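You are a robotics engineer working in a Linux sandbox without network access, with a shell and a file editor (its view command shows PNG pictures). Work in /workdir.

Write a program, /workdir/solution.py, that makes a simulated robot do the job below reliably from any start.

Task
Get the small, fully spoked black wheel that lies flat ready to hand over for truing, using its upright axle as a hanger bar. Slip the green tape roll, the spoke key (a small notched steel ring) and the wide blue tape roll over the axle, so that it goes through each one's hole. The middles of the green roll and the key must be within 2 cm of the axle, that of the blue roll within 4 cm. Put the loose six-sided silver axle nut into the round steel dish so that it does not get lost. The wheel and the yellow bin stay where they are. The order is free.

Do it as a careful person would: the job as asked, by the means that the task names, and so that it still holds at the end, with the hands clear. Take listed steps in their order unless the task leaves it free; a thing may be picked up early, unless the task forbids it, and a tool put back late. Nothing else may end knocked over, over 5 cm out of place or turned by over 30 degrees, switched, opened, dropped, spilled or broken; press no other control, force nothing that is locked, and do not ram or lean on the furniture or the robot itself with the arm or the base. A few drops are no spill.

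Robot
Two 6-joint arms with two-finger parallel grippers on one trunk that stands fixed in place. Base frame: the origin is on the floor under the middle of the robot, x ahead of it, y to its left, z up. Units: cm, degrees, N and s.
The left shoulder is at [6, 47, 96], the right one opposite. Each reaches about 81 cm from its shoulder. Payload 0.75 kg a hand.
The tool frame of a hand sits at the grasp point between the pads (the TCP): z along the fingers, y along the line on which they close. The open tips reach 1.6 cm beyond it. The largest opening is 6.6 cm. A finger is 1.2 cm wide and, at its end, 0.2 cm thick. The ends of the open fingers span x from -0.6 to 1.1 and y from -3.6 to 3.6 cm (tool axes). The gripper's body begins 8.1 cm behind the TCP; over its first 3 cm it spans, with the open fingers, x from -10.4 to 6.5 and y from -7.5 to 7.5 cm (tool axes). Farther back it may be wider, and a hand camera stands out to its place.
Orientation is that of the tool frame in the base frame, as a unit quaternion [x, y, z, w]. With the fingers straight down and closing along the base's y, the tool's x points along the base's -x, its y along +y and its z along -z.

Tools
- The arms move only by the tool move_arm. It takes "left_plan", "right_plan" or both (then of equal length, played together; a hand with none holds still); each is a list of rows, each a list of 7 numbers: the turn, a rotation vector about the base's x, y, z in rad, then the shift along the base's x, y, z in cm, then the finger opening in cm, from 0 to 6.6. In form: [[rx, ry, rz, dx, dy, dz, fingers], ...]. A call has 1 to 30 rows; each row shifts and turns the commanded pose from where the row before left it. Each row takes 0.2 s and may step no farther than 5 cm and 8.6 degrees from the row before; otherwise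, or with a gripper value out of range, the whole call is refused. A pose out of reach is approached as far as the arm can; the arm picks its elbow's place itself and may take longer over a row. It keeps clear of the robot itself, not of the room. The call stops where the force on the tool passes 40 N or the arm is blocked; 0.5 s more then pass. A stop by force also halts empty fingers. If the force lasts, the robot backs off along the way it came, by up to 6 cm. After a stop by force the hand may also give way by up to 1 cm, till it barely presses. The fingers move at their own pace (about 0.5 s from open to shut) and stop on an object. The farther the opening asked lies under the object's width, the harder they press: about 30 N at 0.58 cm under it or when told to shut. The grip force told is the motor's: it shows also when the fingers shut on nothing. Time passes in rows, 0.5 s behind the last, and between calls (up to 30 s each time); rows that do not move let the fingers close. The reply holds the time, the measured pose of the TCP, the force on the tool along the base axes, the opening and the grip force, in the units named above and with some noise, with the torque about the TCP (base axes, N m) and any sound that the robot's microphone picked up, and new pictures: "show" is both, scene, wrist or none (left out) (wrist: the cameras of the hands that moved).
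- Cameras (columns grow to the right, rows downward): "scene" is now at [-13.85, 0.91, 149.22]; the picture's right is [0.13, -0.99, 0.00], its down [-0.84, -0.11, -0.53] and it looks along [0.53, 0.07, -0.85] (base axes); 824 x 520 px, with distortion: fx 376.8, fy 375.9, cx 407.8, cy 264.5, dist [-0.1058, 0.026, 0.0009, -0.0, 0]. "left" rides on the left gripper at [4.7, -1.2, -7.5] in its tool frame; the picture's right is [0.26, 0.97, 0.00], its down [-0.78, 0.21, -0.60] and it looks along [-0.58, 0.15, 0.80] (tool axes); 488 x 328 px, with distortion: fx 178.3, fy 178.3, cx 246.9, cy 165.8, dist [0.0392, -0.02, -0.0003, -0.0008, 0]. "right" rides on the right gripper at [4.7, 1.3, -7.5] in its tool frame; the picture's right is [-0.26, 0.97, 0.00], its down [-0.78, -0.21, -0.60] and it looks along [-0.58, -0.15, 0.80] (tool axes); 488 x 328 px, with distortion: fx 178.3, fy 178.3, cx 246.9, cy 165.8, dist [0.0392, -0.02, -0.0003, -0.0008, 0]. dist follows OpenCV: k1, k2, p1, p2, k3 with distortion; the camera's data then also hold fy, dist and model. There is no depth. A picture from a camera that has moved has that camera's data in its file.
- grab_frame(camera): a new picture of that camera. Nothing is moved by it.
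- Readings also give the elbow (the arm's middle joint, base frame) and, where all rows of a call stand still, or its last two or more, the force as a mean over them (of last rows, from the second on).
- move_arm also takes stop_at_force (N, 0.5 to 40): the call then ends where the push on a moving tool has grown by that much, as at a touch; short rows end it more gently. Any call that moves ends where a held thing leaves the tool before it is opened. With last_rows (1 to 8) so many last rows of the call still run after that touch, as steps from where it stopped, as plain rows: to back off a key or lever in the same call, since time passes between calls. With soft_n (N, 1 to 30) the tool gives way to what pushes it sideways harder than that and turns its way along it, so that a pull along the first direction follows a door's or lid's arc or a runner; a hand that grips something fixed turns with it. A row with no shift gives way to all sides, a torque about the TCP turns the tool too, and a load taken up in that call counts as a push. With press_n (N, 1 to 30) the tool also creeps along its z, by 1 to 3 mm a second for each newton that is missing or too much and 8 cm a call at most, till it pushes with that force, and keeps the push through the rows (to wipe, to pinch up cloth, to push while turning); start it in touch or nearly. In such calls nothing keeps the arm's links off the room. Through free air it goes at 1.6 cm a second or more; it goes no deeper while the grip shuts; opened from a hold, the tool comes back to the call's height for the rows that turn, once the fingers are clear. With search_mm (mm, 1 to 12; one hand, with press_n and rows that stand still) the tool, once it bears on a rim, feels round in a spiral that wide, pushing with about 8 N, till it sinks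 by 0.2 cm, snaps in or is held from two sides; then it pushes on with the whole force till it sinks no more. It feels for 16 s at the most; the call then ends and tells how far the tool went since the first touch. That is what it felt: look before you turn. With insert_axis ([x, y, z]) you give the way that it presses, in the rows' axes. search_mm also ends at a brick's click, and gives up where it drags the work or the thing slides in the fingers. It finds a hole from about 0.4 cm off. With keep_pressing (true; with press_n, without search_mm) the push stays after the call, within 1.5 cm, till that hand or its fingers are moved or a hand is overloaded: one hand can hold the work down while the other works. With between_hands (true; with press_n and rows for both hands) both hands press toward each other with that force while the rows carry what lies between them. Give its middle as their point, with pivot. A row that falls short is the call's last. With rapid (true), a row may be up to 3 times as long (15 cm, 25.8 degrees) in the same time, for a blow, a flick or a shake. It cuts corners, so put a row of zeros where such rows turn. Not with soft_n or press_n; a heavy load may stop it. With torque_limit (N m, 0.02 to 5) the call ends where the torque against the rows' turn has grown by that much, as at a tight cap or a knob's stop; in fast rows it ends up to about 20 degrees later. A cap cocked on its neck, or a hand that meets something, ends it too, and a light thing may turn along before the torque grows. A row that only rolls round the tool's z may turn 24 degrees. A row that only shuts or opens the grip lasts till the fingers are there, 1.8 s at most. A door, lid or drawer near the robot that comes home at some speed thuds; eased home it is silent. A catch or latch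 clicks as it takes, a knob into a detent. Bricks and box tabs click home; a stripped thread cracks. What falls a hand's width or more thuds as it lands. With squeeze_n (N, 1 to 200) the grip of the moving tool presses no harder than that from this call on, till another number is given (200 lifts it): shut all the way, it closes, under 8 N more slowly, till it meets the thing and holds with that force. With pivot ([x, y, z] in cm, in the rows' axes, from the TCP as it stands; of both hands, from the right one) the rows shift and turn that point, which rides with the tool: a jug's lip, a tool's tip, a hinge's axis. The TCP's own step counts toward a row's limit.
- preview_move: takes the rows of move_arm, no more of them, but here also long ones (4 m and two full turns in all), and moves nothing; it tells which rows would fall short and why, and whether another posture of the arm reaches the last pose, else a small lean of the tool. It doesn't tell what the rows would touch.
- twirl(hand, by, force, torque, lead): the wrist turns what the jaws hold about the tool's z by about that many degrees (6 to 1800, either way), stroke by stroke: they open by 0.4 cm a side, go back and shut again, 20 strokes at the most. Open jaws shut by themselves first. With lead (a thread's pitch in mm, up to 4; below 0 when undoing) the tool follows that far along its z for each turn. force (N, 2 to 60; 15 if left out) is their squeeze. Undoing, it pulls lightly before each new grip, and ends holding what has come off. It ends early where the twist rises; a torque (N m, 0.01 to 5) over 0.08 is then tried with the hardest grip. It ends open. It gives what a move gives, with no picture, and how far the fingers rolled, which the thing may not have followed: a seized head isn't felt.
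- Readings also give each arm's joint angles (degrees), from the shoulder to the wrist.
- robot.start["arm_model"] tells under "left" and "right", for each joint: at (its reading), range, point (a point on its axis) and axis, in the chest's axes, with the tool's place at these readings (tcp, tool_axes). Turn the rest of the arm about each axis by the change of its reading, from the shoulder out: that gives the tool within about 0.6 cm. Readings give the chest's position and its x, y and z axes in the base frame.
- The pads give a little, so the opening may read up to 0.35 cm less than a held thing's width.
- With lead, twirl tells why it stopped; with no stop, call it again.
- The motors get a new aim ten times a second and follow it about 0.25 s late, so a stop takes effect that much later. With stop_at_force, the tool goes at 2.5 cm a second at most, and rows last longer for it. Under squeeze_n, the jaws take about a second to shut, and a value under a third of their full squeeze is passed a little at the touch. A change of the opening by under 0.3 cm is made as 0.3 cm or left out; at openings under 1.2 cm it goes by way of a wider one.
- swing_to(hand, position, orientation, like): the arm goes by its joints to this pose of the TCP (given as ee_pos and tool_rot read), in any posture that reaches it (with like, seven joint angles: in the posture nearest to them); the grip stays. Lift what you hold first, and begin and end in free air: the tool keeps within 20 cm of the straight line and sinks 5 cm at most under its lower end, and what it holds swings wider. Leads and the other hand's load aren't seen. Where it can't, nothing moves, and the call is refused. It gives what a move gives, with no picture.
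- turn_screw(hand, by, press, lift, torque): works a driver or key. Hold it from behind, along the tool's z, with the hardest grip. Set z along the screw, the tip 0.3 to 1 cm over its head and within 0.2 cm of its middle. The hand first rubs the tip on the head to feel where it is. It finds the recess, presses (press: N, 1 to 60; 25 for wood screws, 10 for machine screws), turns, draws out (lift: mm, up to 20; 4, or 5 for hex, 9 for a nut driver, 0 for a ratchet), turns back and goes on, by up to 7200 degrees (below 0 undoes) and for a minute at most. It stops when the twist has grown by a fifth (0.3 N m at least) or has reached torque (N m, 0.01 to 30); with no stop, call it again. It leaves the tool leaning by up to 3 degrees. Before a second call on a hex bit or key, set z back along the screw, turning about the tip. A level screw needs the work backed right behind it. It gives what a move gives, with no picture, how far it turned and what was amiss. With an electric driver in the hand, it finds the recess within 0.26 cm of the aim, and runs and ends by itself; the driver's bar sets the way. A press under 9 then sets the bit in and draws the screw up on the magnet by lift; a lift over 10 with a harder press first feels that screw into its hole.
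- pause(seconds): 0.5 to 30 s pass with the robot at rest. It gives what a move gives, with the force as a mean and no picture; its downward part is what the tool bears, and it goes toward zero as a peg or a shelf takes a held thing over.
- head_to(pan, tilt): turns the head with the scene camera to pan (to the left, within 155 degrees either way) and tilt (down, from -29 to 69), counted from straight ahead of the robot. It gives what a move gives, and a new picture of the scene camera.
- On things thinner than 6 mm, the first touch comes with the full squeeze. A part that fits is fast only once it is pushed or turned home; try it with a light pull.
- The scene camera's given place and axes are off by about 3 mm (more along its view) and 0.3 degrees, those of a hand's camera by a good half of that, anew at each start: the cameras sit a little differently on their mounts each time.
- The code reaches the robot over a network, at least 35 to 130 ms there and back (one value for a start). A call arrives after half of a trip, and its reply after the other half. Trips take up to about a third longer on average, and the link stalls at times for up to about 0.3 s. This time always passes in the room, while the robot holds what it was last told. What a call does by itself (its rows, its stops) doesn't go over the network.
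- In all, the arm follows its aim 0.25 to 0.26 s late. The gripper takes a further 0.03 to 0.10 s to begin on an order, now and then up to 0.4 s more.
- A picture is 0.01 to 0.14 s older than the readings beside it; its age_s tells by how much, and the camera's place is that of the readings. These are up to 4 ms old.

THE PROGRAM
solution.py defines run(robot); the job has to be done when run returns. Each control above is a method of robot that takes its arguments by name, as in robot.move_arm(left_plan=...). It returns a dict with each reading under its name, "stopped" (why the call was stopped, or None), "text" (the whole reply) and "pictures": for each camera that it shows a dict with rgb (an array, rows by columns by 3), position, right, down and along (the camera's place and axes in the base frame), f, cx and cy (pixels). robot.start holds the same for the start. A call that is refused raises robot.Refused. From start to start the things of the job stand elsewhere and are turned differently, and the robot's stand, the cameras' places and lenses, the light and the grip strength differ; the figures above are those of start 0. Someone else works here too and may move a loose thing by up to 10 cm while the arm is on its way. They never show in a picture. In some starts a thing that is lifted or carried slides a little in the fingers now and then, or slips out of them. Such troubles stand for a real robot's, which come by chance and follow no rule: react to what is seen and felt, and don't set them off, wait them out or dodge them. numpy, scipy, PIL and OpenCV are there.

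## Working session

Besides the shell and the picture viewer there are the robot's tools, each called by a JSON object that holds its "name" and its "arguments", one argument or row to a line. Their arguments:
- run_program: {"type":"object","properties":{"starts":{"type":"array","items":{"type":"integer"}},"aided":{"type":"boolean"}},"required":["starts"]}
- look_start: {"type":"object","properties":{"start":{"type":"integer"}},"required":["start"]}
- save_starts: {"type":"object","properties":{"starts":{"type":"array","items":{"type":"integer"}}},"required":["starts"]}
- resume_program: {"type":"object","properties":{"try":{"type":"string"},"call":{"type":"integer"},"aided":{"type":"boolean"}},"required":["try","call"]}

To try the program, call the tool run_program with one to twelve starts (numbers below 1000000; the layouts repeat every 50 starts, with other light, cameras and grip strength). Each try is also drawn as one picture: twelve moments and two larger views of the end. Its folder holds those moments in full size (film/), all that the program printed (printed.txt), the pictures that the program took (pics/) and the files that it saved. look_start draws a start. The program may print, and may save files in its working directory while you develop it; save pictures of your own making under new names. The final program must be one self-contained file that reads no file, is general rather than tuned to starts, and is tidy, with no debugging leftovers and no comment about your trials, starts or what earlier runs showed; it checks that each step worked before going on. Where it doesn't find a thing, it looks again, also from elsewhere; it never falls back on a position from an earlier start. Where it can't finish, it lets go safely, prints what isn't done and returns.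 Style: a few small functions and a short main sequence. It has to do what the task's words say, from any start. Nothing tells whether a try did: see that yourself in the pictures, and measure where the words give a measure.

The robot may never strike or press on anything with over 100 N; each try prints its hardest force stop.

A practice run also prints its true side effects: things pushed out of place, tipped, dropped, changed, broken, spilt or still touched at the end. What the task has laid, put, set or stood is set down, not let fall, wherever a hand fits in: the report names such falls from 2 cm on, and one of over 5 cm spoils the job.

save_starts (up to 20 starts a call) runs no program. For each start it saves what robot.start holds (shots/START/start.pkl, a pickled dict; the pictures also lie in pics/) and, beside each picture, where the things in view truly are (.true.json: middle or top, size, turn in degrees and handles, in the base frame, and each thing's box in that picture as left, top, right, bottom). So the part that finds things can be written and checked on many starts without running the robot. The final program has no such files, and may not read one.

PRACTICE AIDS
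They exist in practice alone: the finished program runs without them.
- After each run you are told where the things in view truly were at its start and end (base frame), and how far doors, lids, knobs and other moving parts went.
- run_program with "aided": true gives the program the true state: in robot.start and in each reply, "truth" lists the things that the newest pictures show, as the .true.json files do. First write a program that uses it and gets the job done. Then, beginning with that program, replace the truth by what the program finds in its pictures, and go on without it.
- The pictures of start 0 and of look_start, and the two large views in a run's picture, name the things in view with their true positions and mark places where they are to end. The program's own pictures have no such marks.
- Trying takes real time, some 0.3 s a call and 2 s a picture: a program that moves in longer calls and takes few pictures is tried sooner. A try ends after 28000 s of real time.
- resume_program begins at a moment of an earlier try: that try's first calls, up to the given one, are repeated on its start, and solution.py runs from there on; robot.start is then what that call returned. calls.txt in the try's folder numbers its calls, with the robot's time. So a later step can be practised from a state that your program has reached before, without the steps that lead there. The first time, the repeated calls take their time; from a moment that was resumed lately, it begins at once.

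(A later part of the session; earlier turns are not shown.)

{"name": "run_program", "arguments": {
  "starts": [11,12,14,15,19,20,23,25,26,29,74,86],
  "aided": true
}}

```text
start 11: the program ran to its end; ended at 333 s after 213 calls; force stops 1, the hardest at 53 N; side effects: none; picture: runs/014_start11/film.png
truly, at the start (base frame, cm): front axle nut middle [45.3, 42.4, 78.4], turned 25.0 degrees; steel parts dish middle [46.9, 65.1, 80.1], turned -96.0 degrees; insulating tape middle [36.1, -17.4, 78.9], turned 165.0 degrees; small laced wheel middle [45.0, 0.0, 92.8], turned -90.0 degrees; spoke key middle [52.5, -18.6, 78.4], turned -66.0 degrees; masking tape middle [47.6, -39.8, 79.2], turned -84.0 degrees; parts bin middle [45.0, 0.0, 84.2], turned -90.0 degrees
truly, at the end (base frame, cm): front axle nut middle [47.7, 63.5, 79.8], turned 24.0 degrees; steel parts dish middle [46.9, 65.1, 80.1], turned -96.0 degrees; insulating tape middle [44.7, 0.4, 97.8], turned 180.0 degrees; small laced wheel middle [45.0, 0.0, 92.8], turned -90.0 degrees; spoke key middle [44.9, 0.6, 99.3], turned -28.0 degrees; masking tape middle [44.3, 0.0, 96.9], turned -71.0 degrees; reflector bag middle [63.2, -36.4, 81.1], turned -90.0 degrees; spanner middle [43.0, -65.0, 78.4], turned -8.0 degrees
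again: the green tape roll did not go over the axle
again: right arm stopped: stopped in row 1 (right hand): the force on the tool passed its limit at 53 N (the readings are from after the stop); the commanded pose is now the measured one
again: the spoke key is not where it was
again: the spoke key did not go over the axle
done: the blue tape roll is on the axle
done: the green tape roll is on the axle
done: the spoke key is on the axle
done: the right hand is clear
done: the nut is in the dish
done: the dish is in its place
done: the left hand is clear

start 12: the program ran to its end; ended at 229 s after 139 calls; force stops 0; side effects: none; picture: runs/014_start12/film.png
truly, at the start (base frame, cm): front axle nut middle [33.0, 34.2, 78.4], turned 116.0 degrees; steel parts dish middle [40.3, 54.1, 80.1], turned 161.0 degrees; insulating tape middle [35.3, -22.4, 78.9], turned 69.0 degrees; small laced wheel middle [40.0, -5.0, 92.8], turned -90.0 degrees; spoke key middle [46.8, -25.0, 78.4], turned 179.0 degrees; masking tape middle [32.6, -45.7, 79.2], turned -66.0 degrees; parts bin middle [40.0, -5.0, 84.2], turned -90.0 degrees
truly, at the end (base frame, cm): front axle nut middle [41.3, 53.1, 79.8], turned 122.0 degrees; steel parts dish middle [40.3, 54.1, 80.1], turned 161.0 degrees; insulating tape middle [40.0, -4.9, 97.9], turned 73.0 degrees; small laced wheel middle [40.0, -5.0, 92.8], turned -90.0 degrees; spoke key middle [40.0, -4.8, 99.3], turned 175.0 degrees; masking tape middle [40.0, -5.1, 96.9], turned -50.0 degrees; reflector bag middle [58.2, -41.4, 81.1], turned -90.0 degrees; spanner middle [38.0, -70.0, 78.4], turned -8.0 degrees
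done: the blue tape roll is on the axle
done: the green tape roll is on the axle
done: the spoke key is on the axle
done: the right hand is clear
done: the nut is in the dish
done: the dish is in its place
done: the left hand is clear

start 14: the program crashed; ended at 172 s after 101 calls; force stops 0; side effects: none; picture: runs/014_start14/film.png
truly, at the start (base frame, cm): front axle nut middle [49.9, 29.4, 78.4], turned 121.0 degrees; steel parts dish middle [32.4, 48.3, 80.1], turned -175.0 degrees; insulating tape middle [29.2, -36.8, 78.9], turned 58.0 degrees; small laced wheel middle [40.0, -5.0, 92.8], turned -90.0 degrees; spoke key middle [39.0, -28.8, 78.4], turned -10.0 degrees; masking tape middle [38.4, -50.7, 79.2], turned 172.0 degrees; parts bin middle [40.0, -5.0, 84.2], turned -90.0 degrees
truly, at the end (base frame, cm): front axle nut middle [49.9, 29.4, 78.4], turned 121.0 degrees; steel parts dish middle [32.4, 48.3, 80.1], turned -175.0 degrees; insulating tape middle [40.1, -4.9, 97.9], turned 36.0 degrees; small laced wheel middle [40.0, -5.0, 92.8], turned -90.0 degrees; spoke key middle [40.4, -4.6, 99.2], turned -1.0 degrees; masking tape middle [39.9, -4.9, 96.9], turned -168.0 degrees; reflector bag middle [58.3, -41.4, 81.1], turned -90.0 degrees; spanner middle [38.0, -70.0, 78.4], turned -8.0 degrees; parts bin middle [40.0, -5.0, 84.3], turned -90.0 degrees
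Traceback (most recent call last):
  File "solution.py", line 1090, in run
    _run(_Spy(robot))
    ~~~~^^^^^^^^^^^^^
  File "solution.py", line 1040, in run
    done["the nut is in the dish"] = attempt(stow, left, NUT)
                                     ~~~~~~~^^^^^^^^^^^^^^^^^
  File "solution.py", line 1023, in attempt
    step(hand, thing)
    ~~~~^^^^^^^^^^^^^
  File "solution.py", line 973, in stow
    if in_dish(hand):
       ~~~~~~~^^^^^^
  File "solution.py", line 966, in in_dish
    search(hand, NUT)
    ~~~~~~^^^^^^^^^^^
  File "solution.py", line 744, in search
    hand.look()
    ~~~~~~~~~^^
  File "solution.py", line 1058, in _dev_look
    v = _look(self, *a, **k)
  File "solution.py", line 527, in look
    view = self.study(self.reply["pictures"][self.hand])
  File "solution.py", line 559, in study
    self.spread = self.spread + np.diag(self.DRIFT ** 2 + np.r_[0.005 * (self.q - self.looked_at), np.zeros(8)] ** 2)
                                                                         ~~~~~~~^~~~~~~~~~~~~~~~
TypeError: unsupported operand type(s) for -: 'float' and 'NoneType'

start 15: the program ran to its end; ended at 231 s after 139 calls; force stops 0; side effects: none; picture: runs/014_start15/film.png
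truly, at the start (base frame, cm): front axle nut middle [44.7, 29.9, 78.4], turned -128.0 degrees; steel parts dish middle [41.6, 53.7, 80.1], turned 175.0 degrees; insulating tape middle [35.0, -37.6, 78.9], turned 178.0 degrees; small laced wheel middle [45.0, -5.0, 92.8], turned -90.0 degrees; spoke key middle [45.2, -25.9, 78.4], turned -176.0 degrees; masking tape middle [46.3, -43.6, 79.2], turned 178.0 degrees; parts bin middle [45.0, -5.0, 84.2], turned -90.0 degrees
truly, at the end (base frame, cm): front axle nut middle [42.4, 52.0, 79.8], turned -60.0 degrees; steel parts dish middle [41.6, 53.7, 80.1], turned 175.0 degrees; insulating tape middle [45.2, -4.9, 97.9], turned -179.0 degrees; small laced wheel middle [45.0, -5.0, 92.8], turned -90.0 degrees; spoke key middle [45.3, -4.7, 99.2], turned 165.0 degrees; masking tape middle [45.2, -4.4, 96.9], turned -166.0 degrees; reflector bag middle [63.2, -41.4, 81.1], turned -90.0 degrees; spanner middle [43.0, -70.0, 78.4], turned -8.0 degrees
again: the blue tape roll is not where it was
done: the blue tape roll is on the axle
done: the green tape roll is on the axle
done: the spoke key is on the axle
done: the right hand is clear
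done: the nut is in the dish
done: the dish is in its place
done: the left hand is clear

start 19: the program ran to its end; ended at 1359 s after 784 calls; force stops 0; side effects: spoke key was dropped, not set down; picture: runs/014_start19/film.png
truly, at the start (base frame, cm): front axle nut middle [42.4, 19.2, 78.4], turned 88.0 degrees; steel parts dish middle [47.8, 34.1, 80.1], turned -23.0 degrees; insulating tape middle [40.9, -39.7, 78.9], turned 80.0 degrees; small laced wheel middle [45.0, -5.0, 92.8], turned -90.0 degrees; spoke key middle [52.8, -46.7, 78.4], turned -2.0 degrees; masking tape middle [45.0, -56.3, 79.2], turned -90.0 degrees; parts bin middle [45.0, -5.0, 84.2], turned -90.0 degrees
truly, at the end (base frame, cm): front axle nut middle [48.8, 32.4, 79.8], turned 120.0 degrees; steel parts dish middle [47.8, 34.1, 80.1], turned -23.0 degrees; insulating tape middle [44.5, -4.4, 97.8], turned 88.0 degrees; small laced wheel middle [45.0, -5.0, 92.8], turned -90.0 degrees; spoke key middle [62.9, -19.5, 78.9], turned -11.0 degrees; masking tape middle [44.6, -4.6, 96.9], turned -72.0 degrees; reflector bag middle [63.2, -41.4, 81.1], turned -90.0 degrees; spanner middle [43.0, -70.0, 78.4], turned -8.0 degrees
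again: right arm stopped: stopped in row 6 (right hand): the held thing left the tool; the commanded pose is now the measured one
again: right arm stopped: stopped in row 4 (right hand): the held thing left the tool; the commanded pose is now the measured one
again: right arm stopped: stopped in row 8 (right hand): the held thing left the tool; the commanded pose is now the measured one
again: the spoke key is not in sight
again: the spoke key is not in sight
again: the spoke key is not in sight
again: the spoke key is not in sight
again: the spoke key is not in sight
again: the spoke key is not in sight
again: the spoke key is not in sight
again: the spoke key is not in sight
again: the spoke key is not in sight
again: the spoke key is not in sight
again: the spoke key is not in sight
again: the spoke key is not in sight
again: the spoke key is not in sight
again: the steel dish is not where it was
done: the blue tape roll is on the axle
done: the green tape roll is on the axle
NOT DONE: the spoke key is on the axle
done: the right hand is clear
done: the nut is in the dish
done: the dish is in its place
done: the left hand is clear

start 20: the program ran to its end; ended at 237 s after 143 calls; force stops 0; side effects: none; picture: runs/014_start20/film.png
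truly, at the start (base frame, cm): front axle nut middle [51.1, 19.3, 78.4], turned 172.0 degrees; steel parts dish middle [42.0, 41.6, 80.1], turned -113.0 degrees; insulating tape middle [42.7, -39.7, 78.9], turned 101.0 degrees; small laced wheel middle [50.0, 0.0, 92.8], turned -90.0 degrees; spoke key middle [58.0, -41.2, 78.4], turned -74.0 degrees; masking tape middle [50.0, -50.9, 79.2], turned -90.0 degrees; parts bin middle [50.0, 0.0, 84.2], turned -90.0 degrees
truly, at the end (base frame, cm): front axle nut middle [42.9, 40.1, 79.8], turned -142.0 degrees; steel parts dish middle [42.0, 41.6, 80.1], turned -113.0 degrees; insulating tape middle [50.3, -0.2, 97.8], turned 115.0 degrees; small laced wheel middle [50.0, 0.0, 92.8], turned -90.0 degrees; spoke key middle [50.5, -0.3, 99.2], turned -61.0 degrees; masking tape middle [50.2, 0.4, 96.9], turned -58.0 degrees; reflector bag middle [68.3, -36.4, 81.1], turned -90.0 degrees; spanner middle [48.0, -65.0, 78.4], turned -8.0 degrees
done: the blue tape roll is on the axle
done: the green tape roll is on the axle
done: the spoke key is on the axle
done: the right hand is clear
done: the nut is in the dish
done: the dish is in its place
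done: the left hand is clear

start 23: the program ran to its end; ended at 237 s after 141 calls; force stops 0; side effects: none; picture: runs/014_start23/film.png
truly, at the start (base frame, cm): front axle nut middle [41.7, 34.5, 78.4], turned -11.0 degrees; steel parts dish middle [33.4, 48.6, 80.1], turned 35.0 degrees; insulating tape middle [44.4, -28.2, 78.9], turned 52.0 degrees; small laced wheel middle [40.0, 0.0, 92.8], turned -90.0 degrees; spoke key middle [32.4, -16.3, 78.4], turned -160.0 degrees; masking tape middle [41.8, -44.5, 79.2], turned -45.0 degrees; parts bin middle [40.0, 0.0, 84.2], turned -90.0 degrees
truly, at the end (base frame, cm): front axle nut middle [34.2, 47.1, 79.8], turned 0.0 degrees; steel parts dish middle [33.4, 48.6, 80.1], turned 35.0 degrees; insulating tape middle [39.3, 0.1, 97.8], turned 61.0 degrees; small laced wheel middle [40.0, 0.0, 92.8], turned -90.0 degrees; spoke key middle [39.4, 0.2, 99.3], turned -153.0 degrees; masking tape middle [39.7, 0.2, 96.9], turned -32.0 degrees; reflector bag middle [58.3, -36.4, 81.1], turned -90.0 degrees; spanner middle [38.0, -65.0, 78.4], turned -8.0 degrees
done: the blue tape roll is on the axle
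done: the green tape roll is on the axle
done: the spoke key is on the axle
done: the right hand is clear
done: the nut is in the dish
done: the dish is in its place
done: the left hand is clear

start 25: the program ran to its end; ended at 261 s after 149 calls; force stops 0; side effects: none; picture: runs/014_start25/film.png
truly, at the start (base frame, cm): front axle nut middle [51.7, 43.4, 78.4], turned -128.0 degrees; steel parts dish middle [38.0, 43.3, 80.1], turned -94.0 degrees; insulating tape middle [36.1, -28.3, 78.9], turned -9.0 degrees; small laced wheel middle [45.0, -10.0, 92.8], turned -90.0 degrees; spoke key middle [45.6, -29.4, 78.4], turned -92.0 degrees; masking tape middle [41.1, -54.4, 79.2], turned -131.0 degrees; parts bin middle [45.0, -10.0, 84.2], turned -90.0 degrees
truly, at the end (base frame, cm): front axle nut middle [39.0, 41.4, 79.8], turned -120.0 degrees; steel parts dish middle [38.0, 43.3, 80.1], turned -94.0 degrees; insulating tape middle [44.7, -9.8, 97.7], turned -1.0 degrees; small laced wheel middle [45.0, -10.0, 92.8], turned -90.0 degrees; spoke key middle [44.5, -9.7, 99.2], turned -96.0 degrees; masking tape middle [44.9, -10.1, 96.9], turned -117.0 degrees; reflector bag middle [63.3, -46.4, 81.1], turned -90.0 degrees; spanner middle [43.0, -75.0, 78.4], turned -8.0 degrees
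again: the spoke key is not where it was
done: the blue tape roll is on the axle
done: the green tape roll is on the axle
done: the spoke key is on the axle
done: the right hand is clear
done: the nut is in the dish
done: the dish is in its place
done: the left hand is clear

start 26: the program ran to its end; ended at 258 s after 156 calls; force stops 0; side effects: none; picture: runs/014_start26/film.png
truly, at the start (base frame, cm): front axle nut middle [51.5, 48.5, 78.4], turned 70.0 degrees; steel parts dish middle [48.1, 62.5, 80.1], turned -66.0 degrees; insulating tape middle [49.7, -16.8, 78.9], turned 12.0 degrees; small laced wheel middle [50.0, 0.0, 92.8], turned -90.0 degrees; spoke key middle [50.3, -26.1, 78.4], turned 115.0 degrees; masking tape middle [50.4, -37.4, 79.2], turned 174.0 degrees; parts bin middle [50.0, 0.0, 84.2], turned -90.0 degrees
truly, at the end (base frame, cm): front axle nut middle [48.8, 61.1, 79.8], turned 61.0 degrees; steel parts dish middle [48.1, 62.5, 80.1], turned -66.0 degrees; insulating tape middle [49.9, 0.2, 97.9], turned -5.0 degrees; small laced wheel middle [50.0, 0.0, 92.8], turned -90.0 degrees; spoke key middle [49.8, 0.5, 99.2], turned 150.0 degrees; masking tape middle [49.8, 0.1, 96.9], turned 178.0 degrees; reflector bag middle [68.2, -36.4, 81.1], turned -90.0 degrees; spanner middle [48.0, -65.0, 78.4], turned -8.0 degrees
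again: the spoke key is not where it was
again: the axle nut is not where it was
done: the blue tape roll is on the axle
done: the green tape roll is on the axle
done: the spoke key is on the axle
done: the right hand is clear
done: the nut is in the dish
done: the dish is in its place
done: the left hand is clear

start 29: the program ran to its end; ended at 235 s after 142 calls; force stops 0; side effects: none; picture: runs/014_start29/film.png
truly, at the start (base frame, cm): front axle nut middle [53.7, 39.7, 78.4], turned 39.0 degrees; steel parts dish middle [51.5, 58.1, 80.1], turned -48.0 degrees; insulating tape middle [40.5, -22.2, 78.9], turned -51.0 degrees; small laced wheel middle [45.0, -5.0, 92.8], turned -90.0 degrees; spoke key middle [53.4, -22.2, 78.4], turned -34.0 degrees; masking tape middle [46.4, -49.1, 79.2], turned -97.0 degrees; parts bin middle [45.0, -5.0, 84.2], turned -90.0 degrees
truly, at the end (base frame, cm): front axle nut middle [52.4, 57.1, 79.8], turned 2.0 degrees; steel parts dish middle [51.5, 58.1, 80.1], turned -48.0 degrees; insulating tape middle [44.9, -4.9, 97.9], turned -41.0 degrees; small laced wheel middle [45.0, -5.0, 92.8], turned -90.0 degrees; spoke key middle [44.7, -4.6, 99.2], turned -16.0 degrees; masking tape middle [44.9, -4.9, 96.9], turned -84.0 degrees; reflector bag middle [63.2, -41.4, 81.1], turned -90.0 degrees; spanner middle [43.0, -70.0, 78.4], turned -8.0 degrees
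again: the green tape roll is not where it was
done: the blue tape roll is on the axle
done: the green tape roll is on the axle
done: the spoke key is on the axle
done: the right hand is clear
done: the nut is in the dish
done: the dish is in its place
done: the left hand is clear

start 74: the program ran to its end; ended at 343 s after 201 calls; force stops 0; side effects: none; picture: runs/014_start74/film.png
truly, at the start (base frame, cm): front axle nut middle [50.7, 7.5, 78.4], turned -147.0 degrees; steel parts dish middle [42.8, 21.2, 80.1], turned -97.0 degrees; insulating tape middle [41.3, -40.7, 78.9], turned 20.0 degrees; small laced wheel middle [45.0, -5.0, 92.8], turned -90.0 degrees; spoke key middle [51.0, -36.2, 78.4], turned -169.0 degrees; masking tape middle [45.0, -60.4, 79.2], turned -90.0 degrees
truly, at the end (base frame, cm): front axle nut middle [44.0, 19.8, 79.8], turned -123.0 degrees; steel parts dish middle [43.1, 21.3, 80.1], turned -70.0 degrees; insulating tape middle [45.1, -4.7, 97.8], turned 36.0 degrees; small laced wheel middle [45.0, -5.0, 92.8], turned -90.0 degrees; spoke key middle [45.2, -4.5, 99.2], turned -151.0 degrees; masking tape middle [45.2, -4.8, 96.9], turned -72.0 degrees; reflector bag middle [63.2, -41.4, 81.1], turned -90.0 degrees; spanner middle [43.0, -70.0, 78.4], turned -8.0 degrees
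again: the axle nut is not where it was
done: the blue tape roll is on the axle
done: the green tape roll is on the axle
done: the spoke key is on the axle
done: the right hand is clear
done: the nut is in the dish
done: the dish is in its place
done: the left hand is clear

start 86: the program ran to its end; ended at 901 s after 533 calls; force stops 0; side effects: insulating tape was dropped, not set down; masking tape was dropped, not set down; picture: runs/014_start86/film.png
truly, at the start (base frame, cm): front axle nut middle [44.0, 16.1, 78.4], turned 156.0 degrees; steel parts dish middle [44.8, 26.7, 80.1], turned -88.0 degrees; insulating tape middle [36.7, -30.2, 78.9], turned 54.0 degrees; small laced wheel middle [45.0, 0.0, 92.8], turned -90.0 degrees; spoke key middle [51.9, -23.2, 78.4], turned 40.0 degrees; masking tape middle [45.0, -48.0, 79.2], turned -90.0 degrees; parts bin middle [45.0, 0.0, 84.2], turned -90.0 degrees
truly, at the end (base frame, cm): front axle nut middle [46.1, 25.2, 79.8], turned 151.0 degrees; steel parts dish middle [45.1, 26.7, 80.1], turned -94.0 degrees; insulating tape middle [55.9, -13.1, 79.2], turned 5.0 degrees; small laced wheel middle [45.0, 0.0, 92.8], turned -90.0 degrees; spoke key middle [45.2, 0.3, 98.3], turned 51.0 degrees; masking tape middle [45.1, 0.1, 96.9], turned -40.0 degrees; reflector bag middle [63.3, -36.4, 81.1], turned -90.0 degrees; spanner middle [43.0, -65.0, 78.4], turned -8.0 degrees
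again: right arm stopped: stopped in row 10 (right hand): the held thing left the tool; the commanded pose is now the measured one
again: right arm stopped: stopped in row 10 (right hand): the held thing left the tool; the commanded pose is now the measured one
again: there is no room for the hand at the green tape roll
again: there is no room for the hand at the green tape roll
again: there is no room for the hand at the green tape roll
again: there is no room for the hand at the green tape roll
again: there is no room for the hand at the green tape roll
again: there is no room for the hand at the green tape roll
again: there is no room for the hand at the green tape roll
again: there is no room for the hand at the green tape roll
again: there is no room for the hand at the green tape roll
again: there is no room for the hand at the green tape roll
again: there is no room for the hand at the green tape roll
again: there is no room for the hand at the green tape roll
again: there is no room for the hand at the green tape roll
again: there is no room for the hand at the green tape roll
again: there is no room for the hand at the green tape roll
again: the steel dish is not where it was
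done: the blue tape roll is on the axle
NOT DONE: the green tape roll is on the axle
done: the spoke key is on the axle
done: the right hand is clear
done: the nut is in the dish
done: the dish is in its place
done: the left hand is clear
```

```bash
cd /workdir; cut -c1-250 runs/014_start19/dbg.txt | head -150
```

```text
  look 0 r t=15 tcp-W [ -2.11 -38.06  97.08] w 6.6 F 7 ledge (80, 75, 0.67, 0.03) rim None {'green': [-4.2, -34.7, 79.9], 'blue': [-0.1, -51.2, 80.5]}
       true W [45. -5.] {'green': ([-4.1, -34.7, 78.9], 0, 80.0), 'key': ([7.8, -41.7, 78.4], 0, -2.0), 'blue': ([0.0, -51.3, 79.2], 0, -90.0)}
  look 1 r t=22 tcp-W [ -3.58  -9.86 104.64] w 6.6 F 7 ledge (11, 10, 0.3, 0.08) rim 69 {'green': [-3.9, -34.5, 79.9]}
       true W [45. -5.] {'green': ([-4.1, -34.7, 78.9], 0, 80.0), 'key': ([7.8, -41.7, 78.4], 0, -2.0), 'blue': ([0.0, -51.3, 79.2], 0, -90.0)}
  look 2 r t=27 tcp-W [ -5.94 -29.01  90.13] w 6.6 F 7 ledge (55, 55, 0.09, 0.04) rim None {'green': [-4.0, -34.4, 79.9]}
       true W [45. -5.] {'green': ([-4.1, -34.7, 78.9], 0, 80.0), 'key': ([7.8, -41.7, 78.4], 0, -2.0), 'blue': ([0.0, -51.3, 79.2], 0, -90.0)}
  look 3 r t=32 tcp-W [  6.4  -45.27  92.71] w 6.6 F 16 ledge (95, 90, 0.12, 0.05) rim None {'green': [-4.0, -34.4, 79.9], 'key': [7.8, -41.4, 78.9], 'blue': [0.1, -50.9, 80.5]}
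       true W [45. -5.] {'green': ([-4.1, -34.7, 78.9], 0, 80.0), 'key': ([7.8, -41.7, 78.4], 0, -2.0), 'blue': ([0.0, -51.3, 79.2], 0, -90.0)}
plan blue tape roll (np.int64(60), 33, 4.65) 2.76 [0.  0.  2.8]
  look 4 r t=37 tcp-W [ -3.79 -49.02  86.21] w 6.6 F 7 ledge (67, 62, 0.13, 0.05) rim None {'green': [-4.0, -34.5, 79.9], 'blue': [0.1, -51.0, 80.5]}
       true W [45. -5.] {'green': ([-4.1, -34.7, 78.9], 0, 80.0), 'key': ([7.8, -41.7, 78.4], 0, -2.0), 'blue': ([0.0, -51.3, 79.2], 0, -90.0)}
  look 5 r t=40 tcp-W [ -3.96 -48.93  84.4 ] w 4.0 F 6 ledge (54, 49, 0.06, 0.05) rim None {'green': [-4.0, -34.5, 79.9], 'blue': [0.1, -51.0, 80.5]}
       true W [45. -5.] {'green': ([-4.1, -34.7, 78.9], 0, 80.0), 'key': ([7.8, -41.7, 78.4], 0, -2.0), 'blue': ([0.0, -51.3, 79.2], 0, -90.0)}
  look 6 r t=43 tcp-W [ -4.   -49.01  82.75] w 4.0 F 5 ledge (43, 42, 0.04, 0.03) rim None {'green': [-3.9, -34.5, 79.9], 'blue': [0.1, -51.0, 80.4]}
       true W [45. -5.] {'green': ([-4.1, -34.7, 78.9], 0, 80.0), 'key': ([7.8, -41.7, 78.4], 0, -2.0), 'blue': ([0.0, -51.3, 79.2], 0, -90.0)}
  look 7 r t=45 tcp-W [ -4.09 -49.01  82.78] w 4.0 F 13 ledge (43, 43, 0.06, 0.03) rim None {'green': [-3.9, -34.5, 79.9], 'blue': [0.1, -51.0, 80.4]}
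       true W [45. -5.] {'green': ([-4.1, -34.7, 78.9], 0, 80.0), 'key': ([7.8, -41.7, 78.4], 0, -2.0), 'blue': ([0.0, -51.3, 79.2], 0, -90.0)}
width 1.9 [ 0.01  0.02 -0.04]
  look 8 r t=58 tcp-W [ -4.67   0.57 104.48] w 1.86 F 20 ledge (0, 0, 0) rim 46 {}
       held est [ -0.14  -0.45 103.55]
       true W [45. -5.] {'green': ([-4.1, -34.7, 78.9], 0, 80.0), 'key': ([7.8, -41.7, 78.4], 0, -2.0), 'blue': ([-0.4, 0.1, 103.6], 2, -74.0)}
hold 0.92 (array([0.1 , 0.01, 0.1 ]), array([ 0.01, -0.04,  1.  ]))
  look 9 r t=60 tcp-W [ -4.72   0.77 103.23] w 1.86 F 6 ledge (0, 0, 0) rim 38 {}
       held est [ -0.11  -0.01 102.3 ]
       true W [45. -5.] {'green': ([-4.1, -34.7, 78.9], 0, 80.0), 'key': ([7.8, -41.7, 78.4], 0, -2.0), 'blue': ([-0.5, 0.3, 102.3], 2, -73.0)}
hold 0.92 (array([-0.02, -0.01,  0.01]), array([ 0.  , -0.04,  1.  ]))
hold at rest [-0.08  0.03 -0.08]
  look 10 r t=67 tcp-W [-4.64  0.89 98.36] w 1.86 F 6 ledge (0, 0, 0) rim 23 {}
       held est [-0.04  0.11 97.45]
       true W [45. -5.] {'green': ([-4.1, -34.7, 78.9], 0, 80.0), 'key': ([7.8, -41.7, 78.4], 0, -2.0), 'blue': ([-0.4, 0.4, 97.4], 2, -72.0)}
hold 0.93 (array([ 0.  , -0.04, -0.01]), array([-0.01, -0.04,  1.  ]))
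  look 11 r t=75 tcp-W [ -1.16   0.05 106.3 ] w 6.56 F 21 ledge (0, 0, 0) rim 105 {}
       true W [45. -5.] {'green': ([-4.1, -34.7, 78.9], 0, 80.0), 'key': ([7.8, -41.7, 78.4], 0, -2.0), 'blue': ([-0.4, 0.4, 96.9], 2, -72.0)}
hold: hangs blue tape roll [-0.14  0.16  5.35] 0.93
plan green tape roll (np.int64(60), 37, 0) 3.32 [-2.   -3.46  0.25]
  look 12 r t=82 tcp-W [ -6.08 -38.62  86.05] w 6.56 F 7 ledge (65, 60, 0.19, 0.04) rim None {'green': [-4.1, -34.6, 79.9], 'key': [7.7, -41.5, 78.9]}
       true W [45. -5.] {'green': ([-4.1, -34.7, 78.9], 0, 80.0), 'key': ([7.8, -41.7, 78.4], 0, -2.0), 'blue': ([-0.4, 0.4, 96.9], 2, -72.0)}
  look 13 r t=86 tcp-W [ -6.26 -38.69  81.51] w 6.56 F 7 ledge (43, 42, 0.06, 0.04) rim None {'green': [-4.1, -34.6, 79.9], 'key': [7.7, -41.5, 78.9]}
       true W [45. -5.] {'green': ([-4.1, -34.7, 78.9], 0, 80.0), 'key': ([7.8, -41.7, 78.4], 0, -2.0), 'blue': ([-0.4, 0.4, 96.9], 2, -72.0)}
  look 14 r t=88 tcp-W [ -6.29 -38.73  80.03] w 6.56 F 7 ledge (32, 31, 0.04, 0.03) rim None {'green': [-4.1, -34.6, 79.9]}
       true W [45. -5.] {'green': ([-4.1, -34.7, 78.9], 0, 80.0), 'key': ([7.8, -41.7, 78.4], 0, -2.0), 'blue': ([-0.4, 0.4, 96.9], 2, -72.0)}
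  look 15 r t=96 tcp-W [ -4.34 -35.11  79.93] w 6.56 F 11 ledge (37, 34, 0.12, 0.03) rim None {'green': [-4.1, -34.6, 79.9]}
       true W [45. -5.] {'green': ([-4.1, -34.7, 78.9], 0, 80.0), 'key': ([7.8, -41.7, 78.4], 0, -2.0), 'blue': ([-0.4, 0.4, 96.9], 2, -72.0)}
width 5.98 [-0.1   0.02  0.02]
  look 16 r t=107 tcp-W [ -0.47  -0.67 104.3 ] w 5.9 F 21 ledge (0, 0, 0) rim 86 {}
       held est [ -0.24  -0.13 103.51]
       true W [45. -5.] {'green': ([-0.5, 0.0, 103.4], 1, 91.0), 'key': ([7.8, -41.7, 78.4], 0, -2.0), 'blue': ([-0.4, 0.4, 96.9], 2, -72.0)}
hold 0.87 (array([-0.18, -0.03, -0.  ]), array([-0.  , -0.02,  1.  ]))
  look 17 r t=109 tcp-W [ -0.31  -0.35 102.86] w 5.9 F 7 ledge (0, 0, 0) rim 64 {}
       held est [ -0.15   0.08 101.97]
       true W [45. -5.] {'green': ([-0.4, 0.3, 101.9], 1, 92.0), 'key': ([7.8, -41.7, 78.4], 0, -2.0), 'blue': ([-0.4, 0.4, 96.9], 2, -72.0)}
hold 0.91 (array([-0.01, -0.06, -0.01]), array([ 0.  , -0.02,  1.  ]))
hold at rest [-0.18  0.06 -0.27]
  look 18 r t=115 tcp-W [-0.29 -0.34 99.45] w 5.9 F 7 ledge (0, 0, 0) rim 29 {}
       held est [-0.17  0.11 98.56]
       true W [45. -5.] {'green': ([-0.3, 0.3, 98.5], 2, 91.0), 'key': ([7.8, -41.7, 78.4], 0, -2.0), 'blue': ([-0.4, 0.4, 96.9], 2, -72.0)}
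hold 0.94 (array([ 0.01, -0.02,  0.  ]), array([-0.01, -0.03,  1.  ]))
  look 19 r t=122 tcp-W [ -0.98  -0.02 105.99] w 6.6 F 21 ledge (0, 0, 0) rim 104 {}
       true W [45. -5.] {'green': ([-0.5, 0.6, 97.8], 23, 88.0), 'key': ([7.8, -41.7, 78.4], 0, -2.0), 'blue': ([-0.4, 0.4, 96.9], 2, -72.0)}
hold: hangs green tape roll [-0.29  0.44  6.  ] 0.7
plan spoke key (np.int64(40), 37, 0) 2.46 [0.  0.  0.3]
  look 20 r t=130 tcp-W [  7.12 -42.01  86.12] w 6.6 F 7 ledge (36, 28, 0.11, 0.08) rim None {'key': [7.7, -41.6, 78.9]}
       true W [45. -5.] {'green': ([-0.5, 0.6, 97.8], 23, 88.0), 'key': ([7.8, -41.7, 78.4], 0, -2.0), 'blue': ([-0.4, 0.4, 96.9], 2, -72.0)}
  look 21 r t=133 tcp-W [  7.16 -42.02  81.19] w 6.0 F 7 ledge (23, 20, 0.1, 0.07) rim None {'key': [7.8, -41.5, 78.9]}
       true W [45. -5.] {'green': ([-0.5, 0.6, 97.8], 23, 88.0), 'key': ([7.8, -41.7, 78.4], 0, -2.0), 'blue': ([-0.4, 0.4, 96.9], 2, -72.0)}
  look 22 r t=136 tcp-W [  7.37 -41.94  79.7 ] w 6.0 F 14 ledge (19, 16, 0.07, 0.07) rim None {'key': [7.8, -41.6, 78.9]}
       true W [45. -5.] {'green': ([-0.5, 0.6, 97.8], 23, 88.0), 'key': ([7.8, -41.7, 78.4], 0, -2.0), 'blue': ([-0.4, 0.4, 96.9], 2, -72.0)}
  look 23 r t=138 tcp-W [  7.4  -42.13  79.69] w 6.0 F 16 ledge (17, 15, 0.06, 0.05) rim None {'key': [7.8, -41.6, 78.9]}
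       true W [45. -5.] {'green': ([-0.5, 0.6, 97.8], 23, 88.0), 'key': ([7.8, -41.7, 78.4], 0, -2.0), 'blue': ([-0.4, 0.4, 96.9], 2, -72.0)}
width 3.94 [-0.11 -0.06 -0.01]
  !! call 84 stopped in row 6 (right hand): the held thing left the tool; the commanded pose is now the measured one | []
again: right arm stopped: stopped in row 6 (right hand): the held thing left the tool; the commanded pose is now the measured one
  look 24 r t=154 tcp-W [ -0.74   0.07 106.29] w 6.6 F 9 ledge (0, 0, 0) rim 104 {}
hold: hangs spoke key [-4.23 -0.95  6.9 ] 0.46
  look 25 r t=158 tcp-W [ -1.8   -1.77 108.49] w 6.6 F 21 ledge (0, 0, 0) rim 103 {}
hold: hangs spoke key [-4.34 -1.2   6.9 ] 0.54
  look 26 r t=164 tcp-W [ -3.75 -38.29  97.89] w 6.6 F 6 ledge (80, 75, 0.23, 0.04) rim None {}
  look 27 r t=170 tcp-W [ -2.12 -11.76 104.84] w 6.6 F 16 ledge (27, 20, 0.16, 0.07) rim 72 {}
  look 28 r t=175 tcp-W [ -6.11 -27.    90.46] w 6.6 F 6 ledge (49, 44, 0.1, 0.04) rim None {}
  look 29 r t=180 tcp-W [  5.46 -46.45  93.08] w 6.6 F 16 ledge (82, 74, 0.14, 0.04) rim None {'key': [7.5, -38.2, 78.9]}
plan spoke key (np.int64(45), 37, 0) 2.59 [0.  0.  0.3]
  look 30 r t=185 tcp-W [  6.78 -38.46  85.9 ] w 6.6 F 6 ledge (28, 20, 0.08, 0.08) rim None {'key': [7.5, -38.2, 78.9]}
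  look 31 r t=188 tcp-W [  6.82 -38.46  81.17] w 6.0 F 13 ledge (17, 15, 0.06, 0.06) rim None {'key': [7.5, -38.2, 78.9]}
  look 32 r t=190 tcp-W [  6.91 -38.46  79.66] w 6.0 F 10 ledge (13, 12, 0.06, 0.05) rim None {'key': [7.5, -38.2, 78.9]}
  look 33 r t=193 tcp-W [  6.98 -38.49  79.67] w 6.0 F 9 ledge (13, 12, 0.06, 0.06) rim None {'key': [7.5, -38.2, 78.9]}
width 4.06 [ 0.04 -0.03  0.03]
  !! call 120 stopped in row 4 (right hand): the held thing left the tool; the commanded pose is now the measured one | []
again: right arm stopped: stopped in row 4 (right hand): the held thing left the tool; the commanded pose is now the measured one
  look 34 r t=210 tcp-W [ -1.17  -0.19 105.72] w 6.6 F 14 ledge (0, 0, 0) rim 104 {}
hold: hangs spoke key [-4.24 -0.94  6.9 ] 0.46
  look 35 r t=213 tcp-W [ -2.01  -1.78 108.14] w 6.6 F 19 ledge (0, 0, 0) rim 105 {}
hold: hangs spoke key [-4.2   1.51  6.9 ] 0.56
  look 36 r t=219 tcp-W [ -1.93 -37.87  97.33] w 6.6 F 7 ledge (79, 71, 0.22, 0.03) rim None {}
  look 37 r t=224 tcp-W [ -3.78 -10.61 104.5 ] w 6.6 F 14 ledge (13, 13, 0.16, 0.05) rim 73 {}
  look 38 r t=230 tcp-W [ -5.91 -29.04  90.19] w 6.6 F 8 ledge (55, 51, 0.12, 0.03) rim None {}
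  look 39 r t=234 tcp-W [  6.54 -44.91  92.79] w 6.6 F 17 ledge (92, 82, 0.14, 0.05) rim None {'key': [7.0, -37.8, 78.9]}
plan spoke key (np.int64(55), 37, 0) 2.52 [0.  0.  0.3]
  look 40 r t=239 tcp-W [  6.5  -38.11  85.94] w 6.6 F 5 ledge (37, 30, 0.07, 0.06) rim None {'key': [7.0, -37.9, 78.9]}
  look 41 r t=242 tcp-W [  6.27 -38.09  80.96] w 6.0 F 5 ledge (23, 22, 0.07, 0.06) rim None {'key': [7.0, -37.9, 78.9]}
  look 42 r t=245 tcp-W [  6.47 -38.17  79.69] w 6.0 F 11 ledge (17, 16, 0.07, 0.05) rim None {'key': [7.0, -37.8, 78.9]}
  look 43 r t=247 tcp-W [  6.51 -38.16  79.63] w 6.0 F 10 ledge (17, 16, 0.06, 0.05) rim None {'key': [7.0, -37.8, 78.9]}
width 4.07 [-0.    0.08 -0.03]
  !! call 156 stopped in row 8 (right hand): the held thing left the tool; the commanded pose is now the measured one | ['heard: thud, thud']
again: right arm stopped: stopped in row 8 (right hand): the held thing left the tool; the commanded pose is now the measured one
  look 44 r t=264 tcp-W [ -1.01  -0.27 105.46] w 6.6 F 18 ledge (0, 0, 0) rim 105 {}
       true W [45. -5.] {'green': ([-0.5, 0.6, 97.8], 23, 88.0), 'key': ([17.9, -14.5, 78.9], 0, -11.0), 'blue': ([-0.4, 0.4, 96.9], 2, -72.0)}
hold: hangs spoke key [-3.86  1.93  6.9 ] 0.42
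  look 45 r t=267 tcp-W [ -2.09  -1.81 107.93] w 6.6 F 18 ledge (0, 0, 0) rim 103 {}
       true W [45. -5.] {'green': ([-0.5, 0.6, 97.8], 23, 88.0), 'key': ([17.9, -14.5, 78.9], 0, -11.0), 'blue': ([-0.4, 0.4, 96.9], 2, -72.0)}
hold: hangs spoke key [-4.22  1.52  6.9 ] 0.53
  look 46 r t=273 tcp-W [ -4.01 -38.5   97.54] w 6.6 F 7 ledge (80, 75, 0.23, 0.04) rim None {}
       true W [45. -5.] {'green': ([-0.5, 0.6, 97.8], 23, 88.0), 'key': ([17.9, -14.5, 78.9], 0, -11.0), 'blue': ([-0.4, 0.4, 96.9], 2, -72.0)}
  look 47 r t=279 tcp-W [ -2.12 -11.19 104.72] w 6.6 F 15 ledge (22, 19, 0.21, 0.05) rim 74 {}
       true W [45. -5.] {'green': ([-0.5, 0.6, 97.8], 23, 88.0), 'key': ([17.9, -14.5, 78.9], 0, -11.0), 'blue': ([-0.4, 0.4, 96.9], 2, -72.0)}
  look 48 r t=284 tcp-W [ -6.62 -27.04  90.42] w 6.6 F 8 ledge (48, 44, 0.12, 0.03) rim None {}
       true W [45. -5.] {'green': ([-0.5, 0.6, 97.8], 23, 88.0), 'key': ([17.9, -14.5, 78.9], 0, -11.0), 'blue': ([-0.4, 0.4, 96.9], 2, -72.0)}
  look 49 r t=289 tcp-W [  5.72 -46.88  92.86] w 6.6 F 15 ledge (90, 82, 0.12, 0.05) rim None {}
       true W [45. -5.] {'green': ([-0.5, 0.6, 97.8], 23, 88.0), 'key': ([17.9, -14.5, 78.9], 0, -11.0), 'blue': ([-0.4, 0.4, 96.9], 2, -72.0)}
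  look 50 r t=294 tcp-W [  9.59 -24.51  89.57] w 6.6 F 4 ledge (22, 19, 0.12, 0.06) rim None {}
       true W [45. -5.] {'green': ([-0.5, 0.6, 97.8], 23, 88.0), 'key': ([17.9, -14.5, 78.9], 0, -11.0), 'blue': ([-0.4, 0.4, 96.9], 2, -72.0)}
  look 51 r t=299 tcp-W [ -6.94 -53.87  93.09] w 6.6 F 10 ledge (73, 69, 0.2, 0.04) rim None {}
       true W [45. -5.] {'green': ([-0.5, 0.6, 97.8], 23, 88.0), 'key': ([17.9, -14.5, 78.9], 0, -11.0), 'blue': ([-0.4, 0.4, 96.9], 2, -72.0)}
  look 52 r t=304 tcp-W [-11.64 -25.76  90.52] w 6.6 F 6 ledge (39, 38, 0.07, 0.03) rim None {}
       true W [45. -5.] {'green': ([-0.5, 0.6, 97.8], 23, 88.0), 'key': ([17.9, -14.5, 78.9], 0, -11.0), 'blue': ([-0.4, 0.4, 96.9], 2, -72.0)}
  look 53 r t=310 tcp-W [  8.97 -56.63  92.94] w 6.6 F 17 ledge (76, 69, 0.28, 0.05) rim None {}
       true W [45. -5.] {'green': ([-0.5, 0.6, 97.8], 23, 88.0), 'key': ([17.9, -14.5, 78.9], 0, -11.0), 'blue': ([-0.4, 0.4, 96.9], 2, -72.0)}
  look 54 r t=317 tcp-W [  2.33 -13.66  98.84] w 6.6 F 14 ledge (6, 6, 0.09, 0.05) rim None {}
       true W [45. -5.] {'green': ([-0.5, 0.6, 97.8], 23, 88.0), 'key': ([17.9, -14.5, 78.9], 0, -11.0), 'blue': ([-0.4, 0.4, 96.9], 2, -72.0)}
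  look 55 r t=320 tcp-W [ -1.95 -21.95  99.  ] w 6.6 F 12 ledge (67, 60, 0.11, 0.04) rim None {}
       true W [45. -5.] {'green': ([-0.5, 0.6, 97.8], 23, 88.0), 'key': ([17.9, -14.5, 78.9], 0, -11.0), 'blue': ([-0.4, 0.4, 96.9], 2, -72.0)}
  look 56 r t=326 tcp-W [ -9.65 -57.27  93.38] w 6.6 F 6 ledge (70, 61, 0.2, 0.04) rim None {}
       true W [45. -5.] {'green': ([-0.5, 0.6, 97.8], 23, 88.0), 'key': ([17.9, -14.5, 78.9], 0, -11.0), 'blue': ([-0.4, 0.4, 96.9], 2, -72.0)}
  look 57 r t=332 tcp-W [ -5.79 -15.05  99.05] w 6.6 F 13 ledge (22, 22, 0.14, 0.05) rim None {}
       true W [45. -5.] {'green': ([-0.5, 0.6, 97.8], 23, 88.0), 'key': ([17.9, -14.5, 78.9], 0, -11.0), 'blue': ([-0.4, 0.4, 96.9], 2, -72.0)}
  look 58 r t=337 tcp-W [  9.35 -26.96  92.64] w 6.6 F 7 ledge (47, 44, 0.1, 0.04) rim None {}
       true W [45. -5.] {'green': ([-0.5, 0.6, 97.8], 23, 88.0), 'key': ([17.9, -14.5, 78.9], 0, -11.0), 'blue': ([-0.4, 0.4, 96.9], 2, -72.0)}
again: the spoke key is not in sight
  look 59 r t=343 tcp-W [ -1.06  -0.19 105.49] w 6.6 F 19 ledge (0, 0, 0) rim 107 {}
       true W [45. -5.] {'green': ([-0.5, 0.6, 97.8], 23, 88.0), 'key': ([17.9, -14.5, 78.9], 0, -11.0), 'blue': ([-0.4, 0.4, 96.9], 2, -72.0)}
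hold: hangs spoke key [-3.85  1.9   6.9 ] 0.47
  look 60 r t=346 tcp-W [ -2.02  -1.76 108.09] w 6.6 F 20 ledge (0, 0, 0) rim 103 {}
       true W [45. -5.] {'green': ([-0.5, 0.6, 97.8], 23, 88.0), 'key': ([17.9, -14.5, 78.9], 0, -11.0), 'blue': ([-0.4, 0.4, 96.9], 2, -72.0)}
hold: hangs spoke key [-4.33 -1.24  6.9 ] 0.58
  look 61 r t=352 tcp-W [ -4.08 -38.15  97.49] w 6.6 F 8 ledge (80, 73, 0.17, 0.03) rim None {}
       true W [45. -5.] {'green': ([-0.5, 0.6, 97.8], 23, 88.0), 'key': ([17.9, -14.5, 78.9], 0, -11.0), 'blue': ([-0.4, 0.4, 96.9], 2, -72.0)}
  look 62 r t=357 tcp-W [ -2.17 -11.58 104.47] w 6.6 F 15 ledge (22, 20, 0.17, 0.04) rim 71 {}
       true W [45. -5.] {'green': ([-0.5, 0.6, 97.8], 23, 88.0), 'key': ([17.9, -14.5, 78.9], 0, -11.0), 'blue': ([-0.4, 0.4, 96.9], 2, -72.0)}
  look 63 r t=362 tcp-W [ -6.36 -26.99  90.4 ] w 6.6 F 7 ledge (50, 46, 0.1, 0.03) rim None {}
       true W [45. -5.] {'green': ([-0.5, 0.6, 97.8], 23, 88.0), 'key': ([17.9, -14.5, 78.9], 0, -11.0), 'blue': ([-0.4, 0.4, 96.9], 2, -72.0)}
  look 64 r t=367 tcp-W [  5.33 -46.8   92.73] w 6.6 F 17 ledge (90, 82, 0.12, 0.04) rim None {}
```

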